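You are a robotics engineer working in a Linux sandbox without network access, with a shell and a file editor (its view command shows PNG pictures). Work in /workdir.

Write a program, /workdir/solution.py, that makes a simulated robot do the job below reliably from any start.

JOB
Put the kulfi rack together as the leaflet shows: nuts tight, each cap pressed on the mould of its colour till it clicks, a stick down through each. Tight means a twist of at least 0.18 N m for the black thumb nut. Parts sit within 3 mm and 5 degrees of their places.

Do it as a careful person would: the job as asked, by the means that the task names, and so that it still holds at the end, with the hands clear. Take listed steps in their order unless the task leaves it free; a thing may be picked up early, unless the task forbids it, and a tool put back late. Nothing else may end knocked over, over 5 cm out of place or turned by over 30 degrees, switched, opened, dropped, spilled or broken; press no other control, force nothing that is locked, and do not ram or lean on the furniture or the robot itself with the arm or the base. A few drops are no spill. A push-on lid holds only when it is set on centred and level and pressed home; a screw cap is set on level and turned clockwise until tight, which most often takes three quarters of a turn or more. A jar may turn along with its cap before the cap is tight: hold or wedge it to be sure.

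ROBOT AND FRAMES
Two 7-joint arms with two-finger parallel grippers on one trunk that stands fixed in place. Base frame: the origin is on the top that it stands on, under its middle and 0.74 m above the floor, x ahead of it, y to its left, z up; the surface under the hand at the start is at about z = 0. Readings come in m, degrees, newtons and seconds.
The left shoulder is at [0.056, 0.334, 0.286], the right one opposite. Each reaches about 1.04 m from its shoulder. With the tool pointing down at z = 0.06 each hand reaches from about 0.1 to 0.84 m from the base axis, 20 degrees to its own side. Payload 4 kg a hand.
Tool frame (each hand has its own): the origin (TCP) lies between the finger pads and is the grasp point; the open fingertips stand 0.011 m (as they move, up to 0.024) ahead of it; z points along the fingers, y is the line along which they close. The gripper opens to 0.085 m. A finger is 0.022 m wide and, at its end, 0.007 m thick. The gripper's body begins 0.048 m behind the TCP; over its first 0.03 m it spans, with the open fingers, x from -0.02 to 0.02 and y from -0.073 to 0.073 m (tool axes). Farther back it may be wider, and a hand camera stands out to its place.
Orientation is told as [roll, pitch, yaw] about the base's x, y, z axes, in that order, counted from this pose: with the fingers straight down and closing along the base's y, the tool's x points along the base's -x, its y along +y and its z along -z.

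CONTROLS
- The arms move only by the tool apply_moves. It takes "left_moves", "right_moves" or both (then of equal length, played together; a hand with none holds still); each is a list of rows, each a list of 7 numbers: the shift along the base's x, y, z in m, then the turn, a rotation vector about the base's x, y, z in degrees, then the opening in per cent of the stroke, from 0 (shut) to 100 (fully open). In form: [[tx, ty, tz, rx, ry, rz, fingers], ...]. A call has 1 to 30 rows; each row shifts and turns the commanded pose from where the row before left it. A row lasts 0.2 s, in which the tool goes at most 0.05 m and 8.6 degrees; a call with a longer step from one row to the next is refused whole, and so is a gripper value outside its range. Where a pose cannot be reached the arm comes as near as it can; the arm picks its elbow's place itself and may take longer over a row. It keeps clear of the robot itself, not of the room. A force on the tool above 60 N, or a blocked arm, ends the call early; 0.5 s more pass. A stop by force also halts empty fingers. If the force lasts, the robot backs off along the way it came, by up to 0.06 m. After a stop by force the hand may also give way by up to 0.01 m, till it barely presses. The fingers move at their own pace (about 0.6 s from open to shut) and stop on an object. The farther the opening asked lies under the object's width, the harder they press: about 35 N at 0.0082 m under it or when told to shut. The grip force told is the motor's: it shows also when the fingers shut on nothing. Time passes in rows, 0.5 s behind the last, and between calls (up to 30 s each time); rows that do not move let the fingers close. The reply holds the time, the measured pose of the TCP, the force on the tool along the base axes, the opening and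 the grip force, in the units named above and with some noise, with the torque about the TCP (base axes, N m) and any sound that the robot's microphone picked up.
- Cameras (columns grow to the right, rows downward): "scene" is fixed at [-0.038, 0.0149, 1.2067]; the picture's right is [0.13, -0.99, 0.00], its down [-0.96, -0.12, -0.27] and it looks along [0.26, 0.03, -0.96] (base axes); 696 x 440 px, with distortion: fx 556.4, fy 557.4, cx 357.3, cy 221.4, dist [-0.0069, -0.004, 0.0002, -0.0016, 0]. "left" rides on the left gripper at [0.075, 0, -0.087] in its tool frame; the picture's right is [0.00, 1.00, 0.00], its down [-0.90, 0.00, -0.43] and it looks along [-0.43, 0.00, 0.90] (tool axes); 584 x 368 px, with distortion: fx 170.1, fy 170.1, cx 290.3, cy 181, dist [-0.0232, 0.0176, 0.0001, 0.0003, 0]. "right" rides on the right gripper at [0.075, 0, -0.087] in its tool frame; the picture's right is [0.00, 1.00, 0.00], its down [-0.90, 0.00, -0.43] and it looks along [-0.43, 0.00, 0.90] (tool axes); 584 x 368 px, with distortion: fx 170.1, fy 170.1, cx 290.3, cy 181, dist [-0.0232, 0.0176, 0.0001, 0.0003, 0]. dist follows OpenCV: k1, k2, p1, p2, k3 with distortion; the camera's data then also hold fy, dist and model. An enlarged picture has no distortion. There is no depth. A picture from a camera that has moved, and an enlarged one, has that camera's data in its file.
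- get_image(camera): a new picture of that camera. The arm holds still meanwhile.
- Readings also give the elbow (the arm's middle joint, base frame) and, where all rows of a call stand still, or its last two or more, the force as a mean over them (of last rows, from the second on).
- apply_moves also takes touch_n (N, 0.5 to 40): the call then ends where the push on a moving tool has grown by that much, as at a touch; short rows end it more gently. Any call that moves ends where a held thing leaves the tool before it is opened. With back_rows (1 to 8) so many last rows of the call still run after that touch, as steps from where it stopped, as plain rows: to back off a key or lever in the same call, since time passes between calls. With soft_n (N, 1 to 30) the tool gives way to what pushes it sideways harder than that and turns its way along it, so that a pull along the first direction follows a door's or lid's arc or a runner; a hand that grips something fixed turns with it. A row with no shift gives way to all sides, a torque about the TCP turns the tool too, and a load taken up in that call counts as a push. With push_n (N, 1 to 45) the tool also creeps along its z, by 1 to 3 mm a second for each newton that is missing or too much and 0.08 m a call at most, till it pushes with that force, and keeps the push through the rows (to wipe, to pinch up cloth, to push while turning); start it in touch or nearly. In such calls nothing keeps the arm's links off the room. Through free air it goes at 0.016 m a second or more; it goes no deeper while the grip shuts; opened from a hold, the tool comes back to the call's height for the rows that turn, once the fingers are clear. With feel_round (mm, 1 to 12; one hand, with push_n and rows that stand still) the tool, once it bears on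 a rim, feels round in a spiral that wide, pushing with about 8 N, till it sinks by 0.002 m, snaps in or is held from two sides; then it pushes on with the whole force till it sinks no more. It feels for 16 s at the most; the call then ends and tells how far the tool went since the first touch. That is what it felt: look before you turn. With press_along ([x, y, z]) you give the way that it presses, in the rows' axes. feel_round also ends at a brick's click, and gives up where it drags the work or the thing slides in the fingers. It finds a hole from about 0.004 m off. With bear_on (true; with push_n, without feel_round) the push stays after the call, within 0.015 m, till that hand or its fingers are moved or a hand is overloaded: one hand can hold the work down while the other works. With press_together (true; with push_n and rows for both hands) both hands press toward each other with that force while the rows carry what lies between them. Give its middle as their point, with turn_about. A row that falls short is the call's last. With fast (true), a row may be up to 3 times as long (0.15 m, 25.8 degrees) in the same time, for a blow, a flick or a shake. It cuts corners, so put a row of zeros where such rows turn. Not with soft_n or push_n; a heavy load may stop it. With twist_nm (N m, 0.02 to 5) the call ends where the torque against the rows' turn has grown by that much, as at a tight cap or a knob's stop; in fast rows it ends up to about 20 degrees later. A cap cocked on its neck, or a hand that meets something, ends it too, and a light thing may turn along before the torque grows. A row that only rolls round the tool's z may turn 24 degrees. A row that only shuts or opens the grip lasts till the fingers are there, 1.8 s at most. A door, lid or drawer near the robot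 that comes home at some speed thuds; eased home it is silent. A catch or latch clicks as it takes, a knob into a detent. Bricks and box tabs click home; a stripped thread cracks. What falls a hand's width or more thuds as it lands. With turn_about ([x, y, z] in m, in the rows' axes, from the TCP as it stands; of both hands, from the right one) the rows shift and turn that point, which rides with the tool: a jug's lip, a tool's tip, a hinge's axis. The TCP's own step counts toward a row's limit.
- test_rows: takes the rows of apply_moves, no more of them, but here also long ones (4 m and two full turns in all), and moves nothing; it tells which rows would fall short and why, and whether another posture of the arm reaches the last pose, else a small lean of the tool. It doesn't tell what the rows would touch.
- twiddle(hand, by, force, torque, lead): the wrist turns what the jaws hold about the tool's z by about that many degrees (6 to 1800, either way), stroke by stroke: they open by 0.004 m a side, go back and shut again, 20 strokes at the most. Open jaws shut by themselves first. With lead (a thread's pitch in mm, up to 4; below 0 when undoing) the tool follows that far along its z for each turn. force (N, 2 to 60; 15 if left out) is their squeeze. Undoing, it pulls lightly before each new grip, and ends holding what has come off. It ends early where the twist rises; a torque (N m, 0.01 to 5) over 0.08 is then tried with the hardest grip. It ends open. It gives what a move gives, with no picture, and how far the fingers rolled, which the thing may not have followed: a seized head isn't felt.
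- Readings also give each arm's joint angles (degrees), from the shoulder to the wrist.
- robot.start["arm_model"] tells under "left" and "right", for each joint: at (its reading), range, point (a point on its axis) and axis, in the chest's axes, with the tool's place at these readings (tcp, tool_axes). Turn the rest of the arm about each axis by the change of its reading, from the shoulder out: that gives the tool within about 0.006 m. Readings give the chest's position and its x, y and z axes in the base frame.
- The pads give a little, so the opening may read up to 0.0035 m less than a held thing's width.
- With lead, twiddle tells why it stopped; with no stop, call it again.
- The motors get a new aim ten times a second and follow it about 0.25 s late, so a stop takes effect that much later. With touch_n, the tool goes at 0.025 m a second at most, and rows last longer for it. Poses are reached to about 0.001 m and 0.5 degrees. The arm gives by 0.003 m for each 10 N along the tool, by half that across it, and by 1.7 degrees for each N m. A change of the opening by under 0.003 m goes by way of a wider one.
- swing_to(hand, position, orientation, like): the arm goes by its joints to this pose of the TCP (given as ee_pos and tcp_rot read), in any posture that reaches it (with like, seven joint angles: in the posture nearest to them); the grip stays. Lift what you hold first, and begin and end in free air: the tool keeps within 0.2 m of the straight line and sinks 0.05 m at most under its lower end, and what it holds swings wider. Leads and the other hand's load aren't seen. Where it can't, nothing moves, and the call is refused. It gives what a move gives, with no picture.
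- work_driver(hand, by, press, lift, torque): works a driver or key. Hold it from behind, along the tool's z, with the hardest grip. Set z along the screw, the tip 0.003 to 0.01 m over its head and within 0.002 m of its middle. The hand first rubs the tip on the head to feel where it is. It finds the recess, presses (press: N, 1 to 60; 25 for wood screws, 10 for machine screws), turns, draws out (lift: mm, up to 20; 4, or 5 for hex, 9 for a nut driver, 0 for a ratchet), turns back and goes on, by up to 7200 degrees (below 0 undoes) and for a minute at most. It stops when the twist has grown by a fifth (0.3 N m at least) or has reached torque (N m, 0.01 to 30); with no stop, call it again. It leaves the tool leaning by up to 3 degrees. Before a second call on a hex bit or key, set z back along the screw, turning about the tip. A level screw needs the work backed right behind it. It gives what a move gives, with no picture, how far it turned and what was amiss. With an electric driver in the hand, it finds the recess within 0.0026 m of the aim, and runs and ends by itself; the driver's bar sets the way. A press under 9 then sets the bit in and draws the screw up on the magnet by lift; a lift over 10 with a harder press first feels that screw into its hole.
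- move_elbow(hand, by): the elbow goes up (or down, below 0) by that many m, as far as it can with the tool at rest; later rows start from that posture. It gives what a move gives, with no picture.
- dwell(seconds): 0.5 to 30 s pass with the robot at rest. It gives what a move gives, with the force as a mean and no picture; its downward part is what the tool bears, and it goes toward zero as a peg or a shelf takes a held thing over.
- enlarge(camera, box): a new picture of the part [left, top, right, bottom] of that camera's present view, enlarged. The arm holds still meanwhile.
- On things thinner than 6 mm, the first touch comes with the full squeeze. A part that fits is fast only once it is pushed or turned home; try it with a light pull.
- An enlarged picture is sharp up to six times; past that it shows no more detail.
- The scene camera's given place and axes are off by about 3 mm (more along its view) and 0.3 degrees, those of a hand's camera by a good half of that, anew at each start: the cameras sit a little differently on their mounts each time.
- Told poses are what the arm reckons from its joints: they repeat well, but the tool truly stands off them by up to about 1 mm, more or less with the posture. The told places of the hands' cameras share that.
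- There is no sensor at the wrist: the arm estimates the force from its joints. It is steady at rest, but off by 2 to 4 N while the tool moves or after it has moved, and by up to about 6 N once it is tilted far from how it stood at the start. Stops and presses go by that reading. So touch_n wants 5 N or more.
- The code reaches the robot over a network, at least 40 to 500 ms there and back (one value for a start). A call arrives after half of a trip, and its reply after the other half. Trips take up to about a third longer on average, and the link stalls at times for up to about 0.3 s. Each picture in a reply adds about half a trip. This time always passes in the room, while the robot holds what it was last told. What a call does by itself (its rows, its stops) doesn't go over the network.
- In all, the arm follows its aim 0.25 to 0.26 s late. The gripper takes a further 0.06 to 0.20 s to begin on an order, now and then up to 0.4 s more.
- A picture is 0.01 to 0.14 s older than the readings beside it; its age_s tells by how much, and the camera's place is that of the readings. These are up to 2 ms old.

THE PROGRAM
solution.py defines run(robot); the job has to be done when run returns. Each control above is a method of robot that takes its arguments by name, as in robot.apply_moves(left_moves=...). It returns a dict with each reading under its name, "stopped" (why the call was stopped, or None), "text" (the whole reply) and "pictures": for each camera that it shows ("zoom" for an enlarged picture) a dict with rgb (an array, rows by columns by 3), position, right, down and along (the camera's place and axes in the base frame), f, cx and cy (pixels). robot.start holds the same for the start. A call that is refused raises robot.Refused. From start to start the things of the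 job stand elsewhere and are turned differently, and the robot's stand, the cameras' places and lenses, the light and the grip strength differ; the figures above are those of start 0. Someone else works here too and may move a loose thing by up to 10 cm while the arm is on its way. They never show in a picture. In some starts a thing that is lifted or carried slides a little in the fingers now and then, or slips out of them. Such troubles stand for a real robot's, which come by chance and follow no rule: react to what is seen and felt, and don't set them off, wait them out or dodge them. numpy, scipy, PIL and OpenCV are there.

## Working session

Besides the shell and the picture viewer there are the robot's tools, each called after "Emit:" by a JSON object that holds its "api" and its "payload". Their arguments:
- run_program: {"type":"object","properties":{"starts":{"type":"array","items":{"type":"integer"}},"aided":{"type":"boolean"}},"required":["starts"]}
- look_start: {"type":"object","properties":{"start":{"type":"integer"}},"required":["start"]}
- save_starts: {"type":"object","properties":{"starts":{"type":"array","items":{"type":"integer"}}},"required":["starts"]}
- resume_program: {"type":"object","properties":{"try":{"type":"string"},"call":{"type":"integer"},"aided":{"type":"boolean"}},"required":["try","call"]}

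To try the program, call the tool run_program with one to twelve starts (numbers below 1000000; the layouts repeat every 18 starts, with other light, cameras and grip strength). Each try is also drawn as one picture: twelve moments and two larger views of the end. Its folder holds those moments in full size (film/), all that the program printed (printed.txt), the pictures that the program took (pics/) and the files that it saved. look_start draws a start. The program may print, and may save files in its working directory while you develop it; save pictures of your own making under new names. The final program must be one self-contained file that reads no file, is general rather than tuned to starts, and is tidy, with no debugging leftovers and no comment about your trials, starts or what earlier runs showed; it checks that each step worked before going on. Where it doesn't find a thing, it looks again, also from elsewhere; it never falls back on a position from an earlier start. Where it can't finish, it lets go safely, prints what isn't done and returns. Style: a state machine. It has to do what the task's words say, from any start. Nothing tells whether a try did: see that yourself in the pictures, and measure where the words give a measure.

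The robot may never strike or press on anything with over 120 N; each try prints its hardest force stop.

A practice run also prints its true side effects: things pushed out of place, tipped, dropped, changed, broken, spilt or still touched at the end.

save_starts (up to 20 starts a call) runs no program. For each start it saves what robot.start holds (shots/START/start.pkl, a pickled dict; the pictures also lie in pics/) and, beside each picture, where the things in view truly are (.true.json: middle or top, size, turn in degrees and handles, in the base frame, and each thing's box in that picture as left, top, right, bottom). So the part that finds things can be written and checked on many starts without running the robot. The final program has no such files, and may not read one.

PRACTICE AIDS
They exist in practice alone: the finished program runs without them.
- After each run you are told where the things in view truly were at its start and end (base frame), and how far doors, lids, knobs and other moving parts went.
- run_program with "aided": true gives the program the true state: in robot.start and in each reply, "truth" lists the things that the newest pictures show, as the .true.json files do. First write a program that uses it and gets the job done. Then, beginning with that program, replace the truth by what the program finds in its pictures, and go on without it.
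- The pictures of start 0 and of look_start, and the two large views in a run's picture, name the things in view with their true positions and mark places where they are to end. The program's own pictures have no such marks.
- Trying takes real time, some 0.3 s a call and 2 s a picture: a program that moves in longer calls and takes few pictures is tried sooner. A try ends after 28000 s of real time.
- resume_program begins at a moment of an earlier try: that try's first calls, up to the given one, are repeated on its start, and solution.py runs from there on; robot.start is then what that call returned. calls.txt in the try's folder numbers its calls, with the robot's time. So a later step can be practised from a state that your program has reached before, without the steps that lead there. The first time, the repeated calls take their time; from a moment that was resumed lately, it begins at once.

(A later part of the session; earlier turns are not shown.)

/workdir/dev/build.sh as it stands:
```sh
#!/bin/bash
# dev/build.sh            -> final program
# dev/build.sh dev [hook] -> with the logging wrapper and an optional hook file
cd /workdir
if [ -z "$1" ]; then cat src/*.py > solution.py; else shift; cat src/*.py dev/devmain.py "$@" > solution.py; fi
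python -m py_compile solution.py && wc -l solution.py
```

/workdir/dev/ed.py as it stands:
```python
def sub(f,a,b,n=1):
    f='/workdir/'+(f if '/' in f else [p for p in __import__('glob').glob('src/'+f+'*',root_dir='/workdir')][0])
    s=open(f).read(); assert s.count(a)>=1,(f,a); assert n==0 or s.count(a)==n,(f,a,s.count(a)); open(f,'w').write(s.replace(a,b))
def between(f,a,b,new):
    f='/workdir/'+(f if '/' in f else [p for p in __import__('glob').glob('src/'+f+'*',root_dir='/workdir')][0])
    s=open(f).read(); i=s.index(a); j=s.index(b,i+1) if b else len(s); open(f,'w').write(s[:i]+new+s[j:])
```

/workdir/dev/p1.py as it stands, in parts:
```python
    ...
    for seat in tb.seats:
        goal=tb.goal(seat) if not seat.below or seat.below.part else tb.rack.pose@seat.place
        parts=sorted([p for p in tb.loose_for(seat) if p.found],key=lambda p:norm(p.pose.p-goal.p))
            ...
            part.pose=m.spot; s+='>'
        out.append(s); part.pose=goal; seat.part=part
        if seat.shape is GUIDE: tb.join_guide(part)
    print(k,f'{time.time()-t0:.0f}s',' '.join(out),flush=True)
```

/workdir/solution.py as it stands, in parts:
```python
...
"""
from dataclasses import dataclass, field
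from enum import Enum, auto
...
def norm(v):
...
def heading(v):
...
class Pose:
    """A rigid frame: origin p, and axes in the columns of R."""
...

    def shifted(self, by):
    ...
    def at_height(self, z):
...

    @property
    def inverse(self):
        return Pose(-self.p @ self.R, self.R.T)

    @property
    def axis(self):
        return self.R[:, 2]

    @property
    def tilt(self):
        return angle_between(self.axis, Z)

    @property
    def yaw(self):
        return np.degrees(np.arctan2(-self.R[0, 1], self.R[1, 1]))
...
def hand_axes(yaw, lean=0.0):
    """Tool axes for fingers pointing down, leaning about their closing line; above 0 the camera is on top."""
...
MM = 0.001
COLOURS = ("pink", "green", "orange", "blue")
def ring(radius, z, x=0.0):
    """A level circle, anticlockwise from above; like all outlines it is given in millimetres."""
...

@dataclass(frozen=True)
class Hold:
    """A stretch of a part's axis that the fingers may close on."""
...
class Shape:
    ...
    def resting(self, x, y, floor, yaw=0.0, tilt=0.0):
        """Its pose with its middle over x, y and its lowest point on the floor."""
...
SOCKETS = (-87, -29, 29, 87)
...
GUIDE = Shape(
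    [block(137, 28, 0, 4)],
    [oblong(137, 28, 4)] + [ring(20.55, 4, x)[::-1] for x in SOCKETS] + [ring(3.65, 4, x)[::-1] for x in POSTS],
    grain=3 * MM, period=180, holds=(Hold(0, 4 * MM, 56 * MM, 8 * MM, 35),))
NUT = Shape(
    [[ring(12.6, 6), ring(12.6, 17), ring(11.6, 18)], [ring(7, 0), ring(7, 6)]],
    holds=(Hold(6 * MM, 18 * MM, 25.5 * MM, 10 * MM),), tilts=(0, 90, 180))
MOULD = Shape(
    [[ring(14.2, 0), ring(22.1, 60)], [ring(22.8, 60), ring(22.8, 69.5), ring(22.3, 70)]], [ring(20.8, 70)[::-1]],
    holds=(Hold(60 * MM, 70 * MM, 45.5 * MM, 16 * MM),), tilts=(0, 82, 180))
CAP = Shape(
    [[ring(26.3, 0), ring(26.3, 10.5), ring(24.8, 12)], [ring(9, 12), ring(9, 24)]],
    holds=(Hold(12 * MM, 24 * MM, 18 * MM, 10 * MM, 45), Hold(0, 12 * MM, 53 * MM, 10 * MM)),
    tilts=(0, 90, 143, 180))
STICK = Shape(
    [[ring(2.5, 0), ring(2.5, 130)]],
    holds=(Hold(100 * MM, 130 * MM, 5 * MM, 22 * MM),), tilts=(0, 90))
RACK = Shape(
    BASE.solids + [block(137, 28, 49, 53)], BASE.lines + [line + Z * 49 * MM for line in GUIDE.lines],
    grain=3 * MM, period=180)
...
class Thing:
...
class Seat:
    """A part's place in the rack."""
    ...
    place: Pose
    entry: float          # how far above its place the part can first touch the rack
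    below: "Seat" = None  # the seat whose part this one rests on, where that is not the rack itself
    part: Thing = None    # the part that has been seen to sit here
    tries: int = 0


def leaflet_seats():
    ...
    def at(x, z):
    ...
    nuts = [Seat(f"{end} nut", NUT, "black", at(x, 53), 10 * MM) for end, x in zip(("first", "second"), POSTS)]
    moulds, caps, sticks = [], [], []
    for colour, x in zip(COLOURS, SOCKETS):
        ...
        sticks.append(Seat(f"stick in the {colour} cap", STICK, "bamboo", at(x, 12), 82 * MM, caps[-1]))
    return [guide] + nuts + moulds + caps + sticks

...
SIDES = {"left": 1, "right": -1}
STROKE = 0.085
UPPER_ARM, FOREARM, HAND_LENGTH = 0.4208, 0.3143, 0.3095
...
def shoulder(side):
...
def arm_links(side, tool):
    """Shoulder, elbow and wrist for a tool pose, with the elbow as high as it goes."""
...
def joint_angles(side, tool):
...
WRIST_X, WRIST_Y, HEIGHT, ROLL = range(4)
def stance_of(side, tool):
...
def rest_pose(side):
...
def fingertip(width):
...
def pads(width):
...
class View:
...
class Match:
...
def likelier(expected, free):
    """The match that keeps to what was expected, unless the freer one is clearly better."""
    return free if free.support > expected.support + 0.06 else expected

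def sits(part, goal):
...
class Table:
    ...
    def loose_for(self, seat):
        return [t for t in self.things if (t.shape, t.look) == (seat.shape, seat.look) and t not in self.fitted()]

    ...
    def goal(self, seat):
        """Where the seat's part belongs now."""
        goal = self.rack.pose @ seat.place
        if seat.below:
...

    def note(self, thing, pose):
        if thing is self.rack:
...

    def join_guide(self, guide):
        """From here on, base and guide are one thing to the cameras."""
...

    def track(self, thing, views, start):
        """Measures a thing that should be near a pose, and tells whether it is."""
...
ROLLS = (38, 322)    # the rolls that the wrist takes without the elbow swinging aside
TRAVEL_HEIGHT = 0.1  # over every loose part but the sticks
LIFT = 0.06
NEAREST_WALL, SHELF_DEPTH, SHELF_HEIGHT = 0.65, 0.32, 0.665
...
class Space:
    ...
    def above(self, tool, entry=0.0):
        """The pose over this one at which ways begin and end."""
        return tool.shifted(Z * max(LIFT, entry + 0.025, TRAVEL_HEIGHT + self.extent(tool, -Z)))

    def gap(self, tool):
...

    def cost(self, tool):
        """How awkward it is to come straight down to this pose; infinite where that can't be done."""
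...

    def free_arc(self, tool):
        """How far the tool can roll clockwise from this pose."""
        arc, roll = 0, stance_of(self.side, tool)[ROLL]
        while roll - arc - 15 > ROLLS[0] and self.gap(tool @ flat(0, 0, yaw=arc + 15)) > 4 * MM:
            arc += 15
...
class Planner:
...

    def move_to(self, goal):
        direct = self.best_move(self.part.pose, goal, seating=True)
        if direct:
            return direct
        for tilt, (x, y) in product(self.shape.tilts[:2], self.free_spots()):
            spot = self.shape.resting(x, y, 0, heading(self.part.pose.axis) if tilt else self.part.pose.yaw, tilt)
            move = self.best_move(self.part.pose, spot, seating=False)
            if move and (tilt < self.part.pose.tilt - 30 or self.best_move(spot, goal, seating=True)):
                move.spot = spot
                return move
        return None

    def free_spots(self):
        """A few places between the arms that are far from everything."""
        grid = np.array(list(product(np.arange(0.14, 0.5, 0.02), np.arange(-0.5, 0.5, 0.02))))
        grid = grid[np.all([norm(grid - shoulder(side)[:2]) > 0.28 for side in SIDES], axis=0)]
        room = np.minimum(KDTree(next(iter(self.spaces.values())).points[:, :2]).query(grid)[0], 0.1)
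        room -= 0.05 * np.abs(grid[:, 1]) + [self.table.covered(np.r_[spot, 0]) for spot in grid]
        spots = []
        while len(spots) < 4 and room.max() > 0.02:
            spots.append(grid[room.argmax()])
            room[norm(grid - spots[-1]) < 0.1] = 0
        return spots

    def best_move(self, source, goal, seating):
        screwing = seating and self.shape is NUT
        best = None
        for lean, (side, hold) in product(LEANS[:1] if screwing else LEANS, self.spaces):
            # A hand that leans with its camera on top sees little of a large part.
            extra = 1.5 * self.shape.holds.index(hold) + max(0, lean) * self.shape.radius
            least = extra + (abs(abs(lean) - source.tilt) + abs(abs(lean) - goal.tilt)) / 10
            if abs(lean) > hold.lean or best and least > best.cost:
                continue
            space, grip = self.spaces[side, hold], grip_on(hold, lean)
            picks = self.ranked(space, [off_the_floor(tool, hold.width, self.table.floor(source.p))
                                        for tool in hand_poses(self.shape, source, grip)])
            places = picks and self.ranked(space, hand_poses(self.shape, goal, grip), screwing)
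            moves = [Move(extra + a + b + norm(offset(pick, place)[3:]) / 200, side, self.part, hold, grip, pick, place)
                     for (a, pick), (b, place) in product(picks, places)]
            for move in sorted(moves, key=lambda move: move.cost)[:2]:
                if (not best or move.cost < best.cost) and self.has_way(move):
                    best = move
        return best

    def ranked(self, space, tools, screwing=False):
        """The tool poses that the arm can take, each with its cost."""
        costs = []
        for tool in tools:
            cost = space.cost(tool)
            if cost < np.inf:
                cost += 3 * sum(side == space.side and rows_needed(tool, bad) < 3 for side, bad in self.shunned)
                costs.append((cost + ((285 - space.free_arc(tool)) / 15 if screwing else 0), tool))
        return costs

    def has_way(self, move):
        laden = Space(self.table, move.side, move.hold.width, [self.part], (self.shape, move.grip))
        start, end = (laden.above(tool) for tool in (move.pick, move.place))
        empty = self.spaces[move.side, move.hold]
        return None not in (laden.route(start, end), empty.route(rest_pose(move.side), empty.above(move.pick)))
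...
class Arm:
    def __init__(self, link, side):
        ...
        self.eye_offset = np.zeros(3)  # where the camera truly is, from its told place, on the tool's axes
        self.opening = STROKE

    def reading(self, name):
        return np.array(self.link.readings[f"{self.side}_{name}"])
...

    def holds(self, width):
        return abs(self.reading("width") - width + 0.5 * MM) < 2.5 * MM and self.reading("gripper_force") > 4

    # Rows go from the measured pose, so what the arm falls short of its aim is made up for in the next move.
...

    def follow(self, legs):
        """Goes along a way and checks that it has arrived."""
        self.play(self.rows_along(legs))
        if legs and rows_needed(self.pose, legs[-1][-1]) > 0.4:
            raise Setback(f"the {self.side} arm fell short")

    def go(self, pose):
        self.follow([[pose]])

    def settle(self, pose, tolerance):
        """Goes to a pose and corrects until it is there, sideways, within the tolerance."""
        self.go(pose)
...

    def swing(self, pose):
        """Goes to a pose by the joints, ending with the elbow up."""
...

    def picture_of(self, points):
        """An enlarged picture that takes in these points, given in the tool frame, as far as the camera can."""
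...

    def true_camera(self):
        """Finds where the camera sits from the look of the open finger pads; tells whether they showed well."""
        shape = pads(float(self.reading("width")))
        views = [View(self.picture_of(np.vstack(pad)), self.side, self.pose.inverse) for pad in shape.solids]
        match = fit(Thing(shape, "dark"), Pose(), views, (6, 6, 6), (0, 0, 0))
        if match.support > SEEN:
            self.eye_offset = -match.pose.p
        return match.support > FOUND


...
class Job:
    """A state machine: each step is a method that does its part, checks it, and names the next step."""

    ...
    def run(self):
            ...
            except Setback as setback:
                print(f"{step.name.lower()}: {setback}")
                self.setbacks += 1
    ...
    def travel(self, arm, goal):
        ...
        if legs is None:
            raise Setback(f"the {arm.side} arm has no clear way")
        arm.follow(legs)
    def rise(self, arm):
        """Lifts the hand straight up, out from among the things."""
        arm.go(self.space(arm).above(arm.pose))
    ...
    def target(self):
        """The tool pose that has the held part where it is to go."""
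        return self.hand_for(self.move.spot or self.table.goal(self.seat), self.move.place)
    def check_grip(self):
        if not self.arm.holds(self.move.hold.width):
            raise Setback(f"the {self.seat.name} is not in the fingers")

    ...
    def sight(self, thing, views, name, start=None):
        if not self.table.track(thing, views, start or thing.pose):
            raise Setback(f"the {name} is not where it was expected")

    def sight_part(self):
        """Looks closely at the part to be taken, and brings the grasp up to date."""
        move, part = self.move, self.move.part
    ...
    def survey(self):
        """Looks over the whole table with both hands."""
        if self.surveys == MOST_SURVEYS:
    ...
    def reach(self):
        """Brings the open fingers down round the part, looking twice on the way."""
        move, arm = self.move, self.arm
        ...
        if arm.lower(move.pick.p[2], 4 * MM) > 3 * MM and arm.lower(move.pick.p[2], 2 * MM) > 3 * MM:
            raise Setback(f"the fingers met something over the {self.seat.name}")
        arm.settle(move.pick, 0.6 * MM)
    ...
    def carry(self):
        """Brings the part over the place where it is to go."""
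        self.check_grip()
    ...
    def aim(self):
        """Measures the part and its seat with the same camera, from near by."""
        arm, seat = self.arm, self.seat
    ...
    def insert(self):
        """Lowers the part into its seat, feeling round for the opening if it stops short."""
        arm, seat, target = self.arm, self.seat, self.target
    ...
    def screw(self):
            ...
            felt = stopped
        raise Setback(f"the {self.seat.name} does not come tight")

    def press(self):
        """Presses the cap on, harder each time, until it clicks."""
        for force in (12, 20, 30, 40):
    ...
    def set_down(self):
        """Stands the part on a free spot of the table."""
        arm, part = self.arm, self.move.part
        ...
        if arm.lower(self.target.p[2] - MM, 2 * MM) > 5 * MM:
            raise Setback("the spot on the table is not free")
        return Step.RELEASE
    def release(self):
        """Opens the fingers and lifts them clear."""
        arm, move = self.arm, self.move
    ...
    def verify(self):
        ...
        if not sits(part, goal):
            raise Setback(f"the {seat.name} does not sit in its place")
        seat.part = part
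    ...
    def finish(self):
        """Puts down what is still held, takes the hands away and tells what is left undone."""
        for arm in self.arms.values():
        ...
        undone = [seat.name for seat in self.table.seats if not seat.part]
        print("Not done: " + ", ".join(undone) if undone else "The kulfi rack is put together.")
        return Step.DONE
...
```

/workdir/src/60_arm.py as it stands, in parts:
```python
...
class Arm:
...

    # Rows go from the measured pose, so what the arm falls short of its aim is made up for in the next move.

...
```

```bash
cd /workdir && python - <<'E'
import sys; sys.path.insert(0,'dev')
from ed import *
# shapes / seats
sub('20','''    entry: float          # how far above its place the part can first touch the rack
    below: "Seat" = None  # the seat whose part this one rests on, where that is not the rack itself
    part: Thing = None    # the part that has been seen to sit here
    tries: int = 0
''','''    entry: float        # how far above its place the part can first touch the rack
    part: Thing = None  # the part that has been found to sit here
''')
between('20','    moulds, caps, sticks = [], [], []','    return [guide]','''    row = list(zip(COLOURS, SOCKETS))
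    moulds = [Seat(f"{colour} mould", MOULD, colour, at(x, 8), 45 * MM) for colour, x in row]
    caps = [Seat(f"{colour} cap", CAP, colour, at(x, 70), 8 * MM) for colour, x in row]
    sticks = [Seat(f"stick for the {colour} cap", STICK, "bamboo", at(x, 12), 82 * MM) for colour, x in row]
''')
# table
sub('40','free.support > expected.support + 0.06','free.support > expected.support + 0.1')
between('40','        goal = self.rack.pose @ seat.place','    def note','''        return self.rack.pose @ seat.place

''')
# space
sub('50','''TRAVEL_HEIGHT = 0.1  # over every loose part but the sticks
''','''LONGEST_ARC = 210    # of one stroke on a nut
TRAVEL_HEIGHT = 0.1  # over every loose part but the sticks
CLEAR_HEIGHT = 0.18  # over the sticks too
''')
sub('50','''        return tool.shifted(Z * max(LIFT, entry + 0.025, TRAVEL_HEIGHT + self.extent(tool, -Z)))
''','''        lowest = -self.extent(tool, -Z)
        height = np.clip(lowest + max(LIFT, entry + 0.025), TRAVEL_HEIGHT, CLEAR_HEIGHT)
        return tool.shifted(Z * max(0, height - lowest))
''')
sub('50','''        while roll - arc - 15 > ROLLS[0] and self.gap''','''        while arc + 15 <= min(LONGEST_ARC, roll - ROLLS[0]) and self.gap''')
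# arm
between('60','    def follow(self, legs):','    def go(self, pose):','''    def follow(self, legs):
        """Goes along a way, raising the elbow whenever the turns have swung it aside, and checks that it arrives."""
        rows = self.rows_along(legs)
        for first in range(0, len(rows), 16):
            self.play(rows[first:first + 16])
            if self.elbow_offset > 0.14 and self.pose.p[2] > TRAVEL_HEIGHT:
                self.link.call("move_elbow", hand=self.side, by=0.3)
        if legs and rows_needed(self.pose, legs[-1][-1]) > 0.4:
            raise Setback(f"the {self.side} arm fell short")

''')
between('60','    def swing(self, pose):','    def picture_of','''    def withdraw(self):
        """Draws back from under the shelf, then goes to its resting place by the joints, ending with the elbow up."""
        start, rest = self.pose, rest_pose(self.side)
        self.play(self.rows_along([[Pose([min(start.p[0], 0.3), start.p[1], 0.22], start.R)]]))
        angles = Rotation.from_matrix(rest.R @ hand_axes(0).T).as_euler("xyz", degrees=True)
        self.link.call("swing_to", hand=self.side, position=rest.p.tolist(), orientation=angles.tolist(),
                       like=joint_angles(self.side, rest).tolist())

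''')
sub('60','''    def holds(self, width):''','''    @property
    def roll(self):
        return stance_of(self.side, self.pose)[ROLL]

    @property
    def elbow_offset(self):
        """How far the elbow is from its highest place, which the ways are planned for."""
        return norm(self.reading("elbow") - arm_links(self.side, self.pose)[1])

    @property
    def tangled(self):
        return self.elbow_offset > 0.2 or abs(self.reading("joint angles")[2]) > 100

    def holds(self, width):''')
sub('60','''        self.opening = STROKE

''','''        self.eye_support = 0
        self.opening = STROKE

''')
between('60','    def true_camera(self):',None,'''    def true_camera(self):
        """Finds where the camera sits from the look of the open finger pads, unless they have shown well before."""
        if self.eye_support < FOUND:
            shape = pads(float(self.reading("width")))
            views = [View(self.picture_of(np.vstack(pad)), self.side, self.pose.inverse) for pad in shape.solids]
            match = fit(Thing(shape, "dark"), Pose(), views, (6, 6, 6), (0, 0, 0))
            if match.support > max(self.eye_support, 0.7 * SEEN):
                self.eye_offset, self.eye_support = -match.pose.p, match.support
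''')
# planner
between('55','    def move_to(self, goal):','    def best_move','''    def move_to(self, goal):
        direct = self.best_move(self.part.pose, goal, seating=True)
        if direct:
            return direct
        for spot in self.free_spots():
            move = self.best_move(self.part.pose, spot, seating=False)
            if move and (spot.tilt < self.part.pose.tilt - 30 or self.best_move(spot, goal, seating=True)):
                move.spot = spot
                return move
        return None

    def redirect(self, move, goal):
        """The move of a part that is held already: to the goal if there is one and it can be, else to a free spot."""
        space = self.spaces[move.side, move.hold]
        for end in [goal] * bool(goal) + self.free_spots():
            places = self.ranked(space, hand_poses(self.shape, end, move.grip), end is goal and self.shape is NUT)
            for _, place in sorted(places, key=lambda place: place[0] + turning_cost(move.place, place[1]))[:3]:
                option = replace(move, place=place, spot=None if end is goal else end)
                if self.can_carry(option, self.part.pose @ move.grip.inverse):
                    return option
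        return None

    def free_spots(self):
        """Poses in which the part can stand or lie between the arms, far from everything."""
        grid = np.array(list(product(np.arange(0.14, 0.5, 0.02), np.arange(-0.5, 0.5, 0.02))))
        grid = grid[np.all([norm(grid - shoulder(side)[:2]) > 0.28 for side in SIDES], axis=0)]
        room = np.minimum(KDTree(next(iter(self.spaces.values())).points[:, :2]).query(grid)[0], 0.1)
        room -= 0.05 * np.abs(grid[:, 1]) + [self.table.covered(np.r_[spot, 0]) for spot in grid]
        spots, now = [], self.part.pose
        while len(spots) < 4 and room.max() > 0.02:
            spots.append(grid[room.argmax()])
            room[norm(grid - spots[-1]) < 0.1] = 0
        return [self.shape.resting(x, y, 0, heading(now.axis) if tilt else now.yaw, tilt)
                for tilt, (x, y) in product(self.shape.tilts[:2], spots)]

''')
sub('55','''            moves = [Move(extra + a + b + norm(offset(pick, place)[3:]) / 200, side, self.part, hold, grip, pick, place)''','''            moves = [Move(extra + a + b + turning_cost(pick, place), side, self.part, hold, grip, pick, place)''')
sub('55','''                if (not best or move.cost < best.cost) and self.has_way(move):
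''','''                if ((not best or move.cost < best.cost) and self.can_carry(move, move.pick)
                        and space.route(rest_pose(side), space.above(move.pick)) is not None):
''')
between('55','    def ranked(self',None,'''    def ranked(self, space, tools, screwing=False):
        """The tool poses that the arm can take, each with its cost."""
        costs = []
        for tool in tools:
            cost = space.cost(tool, screwing)
            if cost < np.inf:
                cost += sum(0.4 + 2 * (rows_needed(tool, bad) < 3) for side, bad in self.shunned if side == space.side)
                costs.append((cost, tool))
        return costs

    def can_carry(self, move, start):
        laden = Space(self.table, move.side, move.hold.width, [self.part], (self.shape, move.grip))
        return laden.route(laden.above(start), laden.above(move.place)) is not None
''')
sub('55','''@dataclass
class Move:''','''def turning_cost(a, b):
    return norm(offset(a, b)[3:]) / 200


@dataclass
class Move:''')
sub('10','from dataclasses import dataclass, field','from dataclasses import dataclass, field, replace')
between('50','    def cost(self, tool):','    def free_arc','''    def cost(self, tool, screwing=False):
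        """How awkward it is to come straight down to this pose, and maybe roll there; infinite where it can't be done."""
        roll, lean = stance_of(self.side, tool)[ROLL], 180 - tool.tilt
        if not (ROLLS[0] < roll < ROLLS[1] and self.extent(tool, -Z) < 0
                and self.reaches(tool) and self.reaches(tool.shifted(Z * LIFT))
                and abs(joint_angles(self.side, tool)[6]) < 145 and self.gap(tool) > 0.5 * MM):
            return np.inf
        room = min(self.gap(tool.shifted(Z * rise)) for rise in np.linspace(10 * MM, LIFT, 3))
        arc = self.free_arc(tool) * (lean < 6) if screwing else LONGEST_ARC
        if room < 2 * MM or arc < 60:
            return np.inf
        strain = np.interp(norm(tool(-Z * HAND_LENGTH) - shoulder(self.side)), (0.26, 0.29, 0.5, 0.72), (1.5, 0, 0, 2))
        return lean / 10 + abs(roll - 180) / 150 + max(0, 5 - room / (2 * MM)) + strain + (LONGEST_ARC - arc) / 30

''')
E
cat > src/70_job.py <<'E'


# ----------------------------------------------------------------------------------------------- the job

MOST_TRIES, MOST_SURVEYS, MOST_SETBACKS = 10, 4, 80  # the first two hold for each seat
FIRM, LIGHT = 8 * MM, 3.5 * MM  # how far under a part's width the fingers are told to close
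PITCH, THREAD = 1 * MM, 6 * MM  # of the studs: a nut starts this far above its place
TIGHT = 0.23                    # N m
# Where a hand looks over its side of the table: x, y and yaw as for the left one. The second round is from elsewhere.
STATIONS = ([(0.3, y, 90) for y in (0.58, 0.39, 0.2, 0.01)],
            [(0.1, 0.62, 270), (0.33, 0.66, 270), (0.33, 0.42, 270), (0.33, 0.18, 270), (0.18, 0.1, 200)])


class Step(Enum):
    PREPARE = auto()
    SURVEY = auto()
    CHOOSE = auto()
    REACH = auto()
    GRASP = auto()
    CARRY = auto()
    AIM = auto()
    INSERT = auto()
    SCREW = auto()
    TIGHTEN = auto()
    PRESS = auto()
    SET_DOWN = auto()
    RELEASE = auto()
    VERIFY = auto()
    RECOVER = auto()
    REDIRECT = auto()
    FINISH = auto()
    DONE = auto()


FASTENINGS = {NUT: Step.SCREW, CAP: Step.PRESS}


@dataclass
class Effort:
    """What has been done about the seat that is being filled."""
    tries: int = 0
    surveys: int = 0
    presses: int = 0
    shunned: list = field(default_factory=list)  # the arms and tool poses of the moves that went wrong


class Job:
    """A state machine: each step is a method that does its part, checks it, and names the next step."""

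    def __init__(self, robot):
        self.link = Link(robot)
        self.arms = {side: Arm(self.link, side) for side in SIDES}
        self.table = Table()
        self.effort = Effort()
        self.move = None
        self.laden = False

    def run(self):
        step, setbacks = Step.PREPARE, 0
        while step is not Step.DONE:
            try:
                step = getattr(self, step.name.lower())()
            except Setback as setback:
                print(f"{step.name.lower()}: {setback}")
                setbacks += 1
                step = Step.RECOVER if setbacks < MOST_SETBACKS else Step.FINISH

    @property
    def seat(self):
        """The first empty seat in the leaflet's order."""
        return next((seat for seat in self.table.seats if not seat.part), None)

    @property
    def arm(self):
        return self.arms[self.move.side]

    @property
    def target(self):
        """The tool pose that has the held part where it is to go."""
        return self.hand_for(self.move.spot or self.table.goal(self.seat), self.move.place)

    @property
    def clicked(self):
        return self.seat.shape is CAP and any(sound in self.link.heard for sound in ("snap", "click"))

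    # ------------------------------------------------------------------------------------------ moving

    def hand_for(self, pose, like):
        return hand_pose(self.move.part.shape, pose, self.move.grip, like)

    def space(self, arm):
        if self.laden and arm is self.arm:
            part = self.move.part
            return Space(self.table, arm.side, self.move.hold.width, [part], (part.shape, self.move.grip))
        return Space(self.table, arm.side, arm.opening)

    def finger_room(self):
        """The room that the hand has with its fingers open round the part."""
        return Space(self.table, self.move.side, self.move.hold.width + OPEN_BY, [self.move.part])

    def travel(self, arm, goal):
        legs = self.space(arm).route(arm.pose, goal)
        if legs is None and not self.laden:
            self.park(arm)
            legs = self.space(arm).route(arm.pose, goal)
        if legs is None:
            raise Setback(f"the {arm.side} arm has no clear way")
        arm.follow(legs)

    def rise(self, arm):
        """Lifts the hand straight up, out from among the things."""
        arm.go(self.space(arm).above(arm.pose))

    def park(self, arm):
        rest = rest_pose(arm.side)
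        if rows_needed(arm.pose, rest) > 1 and not arm.tangled:
            arm.follow(self.space(arm).route(arm.pose, rest) or [])
        if rows_needed(arm.pose, rest) > 1 or arm.tangled:
            arm.withdraw()

    def check_grip(self):
        if not self.arm.holds(self.move.hold.width):
            raise Setback(f"the {self.seat.name} is not in the fingers")

    def grip_nut(self, squeeze):
        """Lets go of the nut, rolls back to where a stroke begins, and takes it again, level and centred."""
        arm, move = self.arm, self.move
        arm.play(arm.rows_opening(move.hold.width + 10 * MM)
                 + arm.rows_rolling(arm.roll - stance_of(arm.side, move.place)[ROLL]))
        move.grip = grip_on(move.hold, 0)
        arm.play([arm.row(offset(arm.pose, self.hand_for(move.part.pose, arm.pose)))]
                 + arm.rows_opening(move.hold.width - squeeze))
        self.check_grip()

    # ----------------------------------------------------------------------------------------- looking

    def view_of(self, thing):
        return self.arm.view(thing.pose(thing.shape.skin))

    def sight(self, thing, views, name, start=None):
        if not self.table.track(thing, views, start or thing.pose):
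            raise Setback(f"the {name} is not where it was expected")

    def sight_part(self):
        """Looks closely at the part to be taken, and brings the grasp up to date."""
        move, part = self.move, self.move.part
        self.sight(part, [self.view_of(part)], self.seat.name)
        move.pick = off_the_floor(self.hand_for(part.pose, move.pick), move.hold.width, self.table.floor(part.pose.p))

    def sight_load(self, *also):
        """Measures how the part lies in the fingers, in a view that takes in these points too."""
        self.check_grip()
        move, part, tool = self.move, self.move.part, self.arm.pose
        view = self.arm.view(np.vstack([(tool @ move.grip)(part.shape.corners), *also]))
        between_pads = tool @ Pose(Z * (fingertip(move.hold.width) - 5 * MM))
        as_taken, slid = ((4, 2.5, 1), (0.5, 30 * part.shape.radius, 0.5)), ((12, 2.5, 14), (1, 25, 1))
        match = likelier(*(fit(part, tool @ move.grip, [view], *slack, frame=between_pads)
                           for slack in (as_taken, slid)))
        if match.support > SEEN:
            move.grip = tool.inverse @ match.pose
        part.pose = tool @ move.grip
        return view

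    def sight_seat(self):
        """Looks at the held part and at the rack."""
        close = self.sight_load(self.table.goal(self.seat).shifted(Z * self.seat.entry)(ring(28, 0)))
        self.sight(self.table.rack, [close, self.view_of(self.table.rack)], "rack")

    # ------------------------------------------------------------------------------------------- steps

    def prepare(self):
        """Brings both hands to their resting places, and trues their cameras."""
        for arm in sorted(self.arms.values(), key=lambda arm: -abs(arm.pose.p[1])):
            arm.withdraw()
            arm.true_camera()
        return Step.SURVEY

    def survey(self):
        """Looks over the whole table with both hands."""
        if self.effort.surveys == MOST_SURVEYS:
            return Step.FINISH
        stations = STATIONS[self.effort.surveys % 2]
        self.effort.surveys += 1
        views = []
        for arm in sorted(self.arms.values(), key=lambda arm: abs(arm.pose.p[1])):
            arm.opening = STROKE
            for x, y, yaw in stations:
                station = Pose([x, y * SIDES[arm.side], 0.25], hand_axes(yaw * SIDES[arm.side]))
                legs = self.space(arm).route(arm.pose, station)
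                if legs is not None:
                    arm.follow(legs)
                    arm.true_camera()
                    views.append(arm.view())
            self.park(arm)
        self.table.review(views)
        return Step.CHOOSE

    def choose(self):
        """Plans the move of a part to the next seat."""
        if not self.seat or self.effort.tries >= MOST_TRIES:
            return Step.FINISH
        if not self.table.rack.found:
            return Step.SURVEY
        goal = self.table.goal(self.seat)
        for part in sorted(self.table.loose_for(self.seat), key=lambda part: norm(part.pose.p - goal.p)):
            move = Planner(self.table, part, self.effort.shunned).move_to(goal)
            if move:
                self.move = move
                self.effort.tries += 1
                return Step.REACH
        return Step.SURVEY

    def reach(self):
        """Brings the open fingers down round the part, looking twice on the way."""
        move, arm = self.move, self.arm
        for other in self.arms.values():
            if other is not arm or other.tangled:
                self.park(other)
        arm.opening = move.hold.width + OPEN_BY
        self.travel(arm, self.space(arm).above(move.pick))
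        if self.table.review([arm.view()], near=move.pick.p):
            return Step.CHOOSE
        self.sight_part()
        arm.go(move.pick.shifted(Z * (move.hold.bite + 15 * MM)))
        self.sight_part()
        arm.settle(move.pick.shifted(Z * (move.hold.bite + 5 * MM)), MM)
        if not any(arm.lower(move.pick.p[2], step) < 3 * MM for step in (4 * MM, 2 * MM)):
            raise Setback(f"the fingers met something over the {self.seat.name}")
        arm.settle(move.pick, 0.6 * MM)
        return Step.GRASP

    def grasp(self):
        """Closes the fingers and lifts the part, unless it is on its seat already and only wants fastening."""
        move, arm, seat = self.move, self.arm, self.seat
        arm.set_fingers(move.hold.width - FIRM)
        self.check_grip()
        move.grip = arm.pose.inverse @ self.hand_for(move.part.pose, move.pick) @ move.grip
        move.grip.p[1] = 0
        off_seat = move.part.pose.p - self.table.goal(seat).p
        if seat.shape in FASTENINGS and norm(off_seat[:2]) < 4 * MM and off_seat[2] < seat.entry - 2 * MM:
            return FASTENINGS[seat.shape]
        self.laden = True
        arm.play(arm.rows_along([[arm.pose.shifted(Z * 12 * MM)], [self.space(arm).above(move.pick)]]))
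        return Step.CARRY

    def carry(self):
        """Brings the part over the place where it is to go."""
        self.check_grip()
        self.travel(self.arm, self.space(self.arm).above(self.target, self.seat.entry))
        self.check_grip()
        return Step.SET_DOWN if self.move.spot else Step.AIM

    def aim(self):
        """Measures the part and its seat with the same camera, from near by."""
        arm, seat = self.arm, self.seat
        if seat.shape is GUIDE:
            # The guide hides the base from the camera, so the hand steps aside to look.
            space = self.space(arm)
            asides = [arm.pose @ Pose(Y * by * sign) for by in (0.09, 0.06) for sign in (1, -1)]
            self.travel(arm, next((pose for pose in asides if space.route(arm.pose, pose)), arm.pose))
        self.sight_seat()
        if self.finger_room().cost(self.target, seat.shape is NUT) == np.inf:
            raise Setback(f"the hand has no room to put in the {seat.name}")
        if seat.shape is GUIDE:
            self.travel(arm, self.space(arm).above(self.target, seat.entry))
            self.sight_load()
        else:
            arm.go(self.target.shifted(Z * (seat.entry + 18 * MM)))
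            self.sight_seat()
        return Step.INSERT

    def insert(self):
        """Lowers the part into its seat, feeling round for the opening if it stops short."""
        arm, seat, target = self.arm, self.seat, self.target
        self.link.heard = ""
        arm.settle(target.shifted(Z * (seat.entry + 3 * MM)), 0.35 * MM if seat.shape in (GUIDE, NUT) else 0.6 * MM)
        self.check_grip()
        home = target.p[2] + THREAD * (seat.shape is NUT)
        allowed = 5 * MM if seat.shape is CAP else 2.5 * MM
        if seat.entry > 0.02:
            arm.lower(home + 6 * MM, 4.5 * MM)
        for spiral in (0, 0, 3):
            if spiral:
                arm.play([arm.row()] * 2, push_n=8, feel_round=spiral, press_along=[0, 0, -1])
            arm.lower(home - 2.5 * MM, 1.5 * MM)
            if self.clicked or arm.pose.p[2] - home < allowed:
                return FASTENINGS.get(seat.shape, Step.RELEASE)
        raise Setback(f"the {seat.name} does not go down into its seat")

    def screw(self):
        """Starts the nut on its thread and runs it down in a light grip, which slips once the nut is home."""
        arm, move, nut = self.arm, self.move, self.move.part
        nut.pose, self.laden = Pose((arm.pose @ move.grip).p), False
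        arc, home = max(60, self.finger_room().free_arc(move.place)), self.table.goal(self.seat).p[2]
        stroke = max(0, arc + arm.roll - stance_of(arm.side, move.place)[ROLL])
        count = 1 + int(min(stroke, 120) / 8)
        arm.play([arm.row((0, 0, 0, 0, 0, -8))] * count, push_n=5, turn_about=(nut.pose.p - arm.pose.p).tolist())
        turned = 8 * count
        while turned < 1.1 * 360 * THREAD / PITCH:
            nut.pose = nut.pose.at_height(max(home, nut.pose.p[2] - PITCH * arc / 360))
            self.grip_nut(LIGHT)
            before = arm.roll
            arm.play(arm.rows_rolling(arc), twist_nm=2 * TIGHT)
            turned += max(30, before - arm.roll)
        return Step.TIGHTEN

    def tighten(self):
        """Turns the nut on in a firm grip, and a little past the twist, until that is felt twice running."""
        arm, felt = self.arm, 0
        for _ in range(16):
            self.grip_nut(FIRM)
            felt = felt + 1 if arm.play(arm.rows_rolling(60, 8), twist_nm=TIGHT) else 0
            if felt:
                arm.play(arm.rows_rolling(12, 4.5), twist_nm=2 * TIGHT)
            if felt == 2:
                return Step.RELEASE
        raise Setback(f"the {self.seat.name} does not come tight")

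    def press(self):
        """Presses the cap on, harder each time, until it clicks."""
        self.effort.presses += 1
        self.laden = False
        for force in (12, 20, 30):
            self.arm.play([self.arm.row()] * 3, push_n=force, press_along=[0, 0, -1])
            if self.clicked:
                break
        return Step.RELEASE

    def set_down(self):
        """Stands the part on a free spot of the table."""
        self.sight_load()
        self.arm.go(self.target.shifted(Z * 15 * MM))
        if not any(self.arm.lower(self.target.p[2] - MM, step) < 5 * MM for step in (2 * MM, MM)):
            raise Setback("the spot on the table is not free")
        return Step.RELEASE

    def release(self):
        """Opens the fingers and lifts them clear."""
        arm, move = self.arm, self.move
        move.part.pose, self.laden = arm.pose @ move.grip, False
        arm.set_fingers(move.hold.width + OPEN_BY)
        self.rise(arm)
        return Step.CHOOSE if move.spot else Step.VERIFY

    def verify(self):
        """Checks that the part sits in its place: a cap by its click, and all else by looking."""
        table, seat, part = self.table, self.seat, self.move.part
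        if not self.clicked:
            views = [self.arm.view(table.goal(seat)(part.shape.corners))]
            if seat.shape is not GUIDE:
                self.sight(table.rack, views + [self.view_of(table.rack)], "rack")
            self.sight(part, views, seat.name, table.goal(seat))
            if not sits(part, table.goal(seat)):
                raise Setback(f"the {seat.name} does not sit in its place")
            # A cap that sits right down after three hard presses has clicked unheard.
            if seat.shape is CAP and self.effort.presses < 3:
                raise Setback(f"the {seat.name} has not clicked")
        table.fill(seat, part)
        self.effort, self.link.heard = Effort(), ""
        return Step.CHOOSE

    def recover(self):
        """Lifts the hand clear and looks round."""
        if not (self.move and self.seat):
            return Step.SURVEY
        arm, move = self.arm, self.move
        self.effort.shunned += [(arm.side, move.pick), (arm.side, move.place)]
        if self.clicked:
            return Step.RELEASE
        if self.laden:
            move.part.pose = arm.pose @ move.grip
            self.laden = move.part.found = arm.holds(move.hold.width)
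        if not self.laden:
            arm.set_fingers(max(move.hold.width, arm.reading("width") * arm.squeezes) + OPEN_BY)
        self.rise(arm)
        if self.laden:
            self.sight_load()
        self.table.review([arm.view()], near=arm.pose.p, held=move.part if self.laden else None)
        return Step.REDIRECT if self.laden else Step.CHOOSE

    def redirect(self):
        """Plans anew for a part that is still held; every third time it is put down, to be taken afresh."""
        effort = self.effort
        effort.tries += 1
        again = self.table.rack.found and effort.tries % 3 and effort.tries < MOST_TRIES
        planner = Planner(self.table, self.move.part, effort.shunned)
        move = planner.redirect(self.move, self.table.goal(self.seat) if again else None)
        if move:
            self.move = move
            return Step.CARRY
        self.put_down_here()
        return Step.SURVEY

    def put_down_here(self):
        """Lowers the held part until it rests on whatever is under it, and lets go."""
        self.arm.lower(0, 3 * MM)
        self.release()

    def finish(self):
        """Puts down what is still held, takes the hands away and tells what is left undone."""
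        with suppress(Setback):
            if self.laden:
                self.put_down_here()
        for arm in self.arms.values():
            with suppress(Setback):
                self.park(arm)
        undone = [seat.name for seat in self.table.seats if not seat.part]
        print("Not done: " + ", ".join(undone) if undone else "The kulfi rack is put together.")
        return Step.DONE


def run(robot):
    Job(robot).run()
E
python - <<'E'
import sys; sys.path.insert(0,'dev')
from ed import *
sub('10','from dataclasses import','from contextlib import suppress\nfrom dataclasses import')
sub('60','''    def holds(self, width):
        return abs(self.reading("width") - width + 0.5 * MM) < 2.5 * MM and self.reading("gripper_force") > 4
''','''    @property
    def squeezes(self):
        return self.reading("gripper_force") > 4

    def holds(self, width):
        return self.squeezes and abs(self.reading("width") - width + 0.5 * MM) < 2.5 * MM
''')
sub('40','''        return [t for t in self.things if (t.shape, t.look) == (seat.shape, seat.look) and t not in self.fitted()]''','''        return [thing for thing in self.others(*self.fitted()) if (thing.shape, thing.look) == (seat.shape, seat.look)]''')
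between('40','    def join_guide','    def track','''    def fill(self, seat, part):
        seat.part, part.pose, part.found = part, self.goal(seat), True
        if seat.shape is GUIDE:
            # From here on, base and guide are one thing to the cameras.
            self.rack.shape = RACK
            self.groups = [[thing for thing in group if thing is not part] for group in self.groups]

''')
sub('dev/p1.py',"goal=tb.goal(seat) if not seat.below or seat.below.part else tb.rack.pose@seat.place","goal=tb.goal(seat)")
sub('dev/p1.py',"""out.append(s); part.pose=goal; seat.part=part
        if seat.shape is GUIDE: tb.join_guide(part)""","out.append(s); tb.fill(seat,part)")
E
export OMP_NUM_THREADS=1; (python dev/p1.py 1 3 8 > /tmp/a &  python dev/p1.py 2 7 10 > /tmp/b; wait; cat /tmp/a /tmp/b); dev/build.sh dev; python -m pyflakes solution.py 2>/dev/null | head
```

```text
1 13s G:l0/4 N:l0/6a210 N:r0/1a210 M:l0/1 M:l35/8 M:l0/1 M:r5/3 C:r0/2 C:l10/2 C:l0/1 C:l0/0 S:l0/1 S:r0/1 S:r0/0 S:r0/0
3 13s G:l0/3 N:l0/3a210 N:l0/3a210 M:l30/7 M:l0/1 M:r10/3 M:l5/2 C:l0/1 C:r5/4 C:l0/0 C:l0/1 S:l0/0 S:l0/0 S:l0/0 S:l0/0
8 12s G:r5/6 N:r0/1a210 N:r0/2a210 M:l0/0 M:l0/0 M:r0/0 M:l0/1 C:r0/1 C:r0/0 C:r10/5 C:r15/4 S:r0/0 S:r0/0 S:r0/0 S:r0/0
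2 20s G:l15/9 N:r0/1a210 N:r0/1a210 M:l0/0 M:l0/0 M:r0/0 M:r10/3 C:r20/5 C:r0/1 C:l15/4 C:l20/6 S:r0/0 S:r0/0 S:r0/0 S:r0/0
7 14s G:r5/6 N:l5/3>l0/1a210 N:r0/1a210 M:l0/0 M:r10/3 M:l0/1 M:r0/0 C:r0/1 C:l0/1 C:r0/2 C:r5/3 S:r0/0 S:r0/0 S:r0/0 S:r0/0
10 14s G:r5/6 N:r15/3>r0/1a210 N:r0/1a210 M:r0/0 M:r0/0 M:l0/1 M:l0/2 C:l0/0 C:l0/2 C:r15/3 C:r10/4 S:r0/0 S:r0/0 S:r0/0 S:r0/0
1705 solution.py
```

```bash
cd /workdir && python - <<'E'
import sys; sys.path.insert(0,'dev')
from ed import *
between('60','''    @property
    def squeezes''','    # Rows go from','''    @property
    def holding(self):
        return self.reading("gripper_force") > 4 and self.reading("width") > self.opening + 1.5 * MM

''')
sub('70','if not self.arm.holds(self.move.hold.width):','if not self.arm.holding:')
sub('70','''        arm.set_fingers(move.hold.width - FIRM)
        self.check_grip()
''','''        arm.set_fingers(move.hold.width - FIRM)
        if not arm.holding or abs(arm.reading("width") - move.hold.width) > 3 * MM:
            raise Setback(f"the fingers have missed the {seat.name}")
''')
sub('70','move.part.found = arm.holds(move.hold.width)','move.part.found = arm.holding')
sub('70','''arm.reading("width") * arm.squeezes) + OPEN_BY)
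        self.rise(arm)
''','''arm.reading("width") * arm.holding) + OPEN_BY)
        with suppress(Setback):
            self.rise(arm)
''')
sub('70','''        if rows_needed(arm.pose, rest) > 1 and not arm.tangled:
            arm.follow(self.space(arm).route(arm.pose, rest) or [])
''','''        if rows_needed(arm.pose, rest) > 1 and not arm.tangled:
            with suppress(Setback):
                arm.follow(self.space(arm).route(arm.pose, rest) or [])
''')
E
dev/build.sh dev
```

```text
1705 solution.py
```

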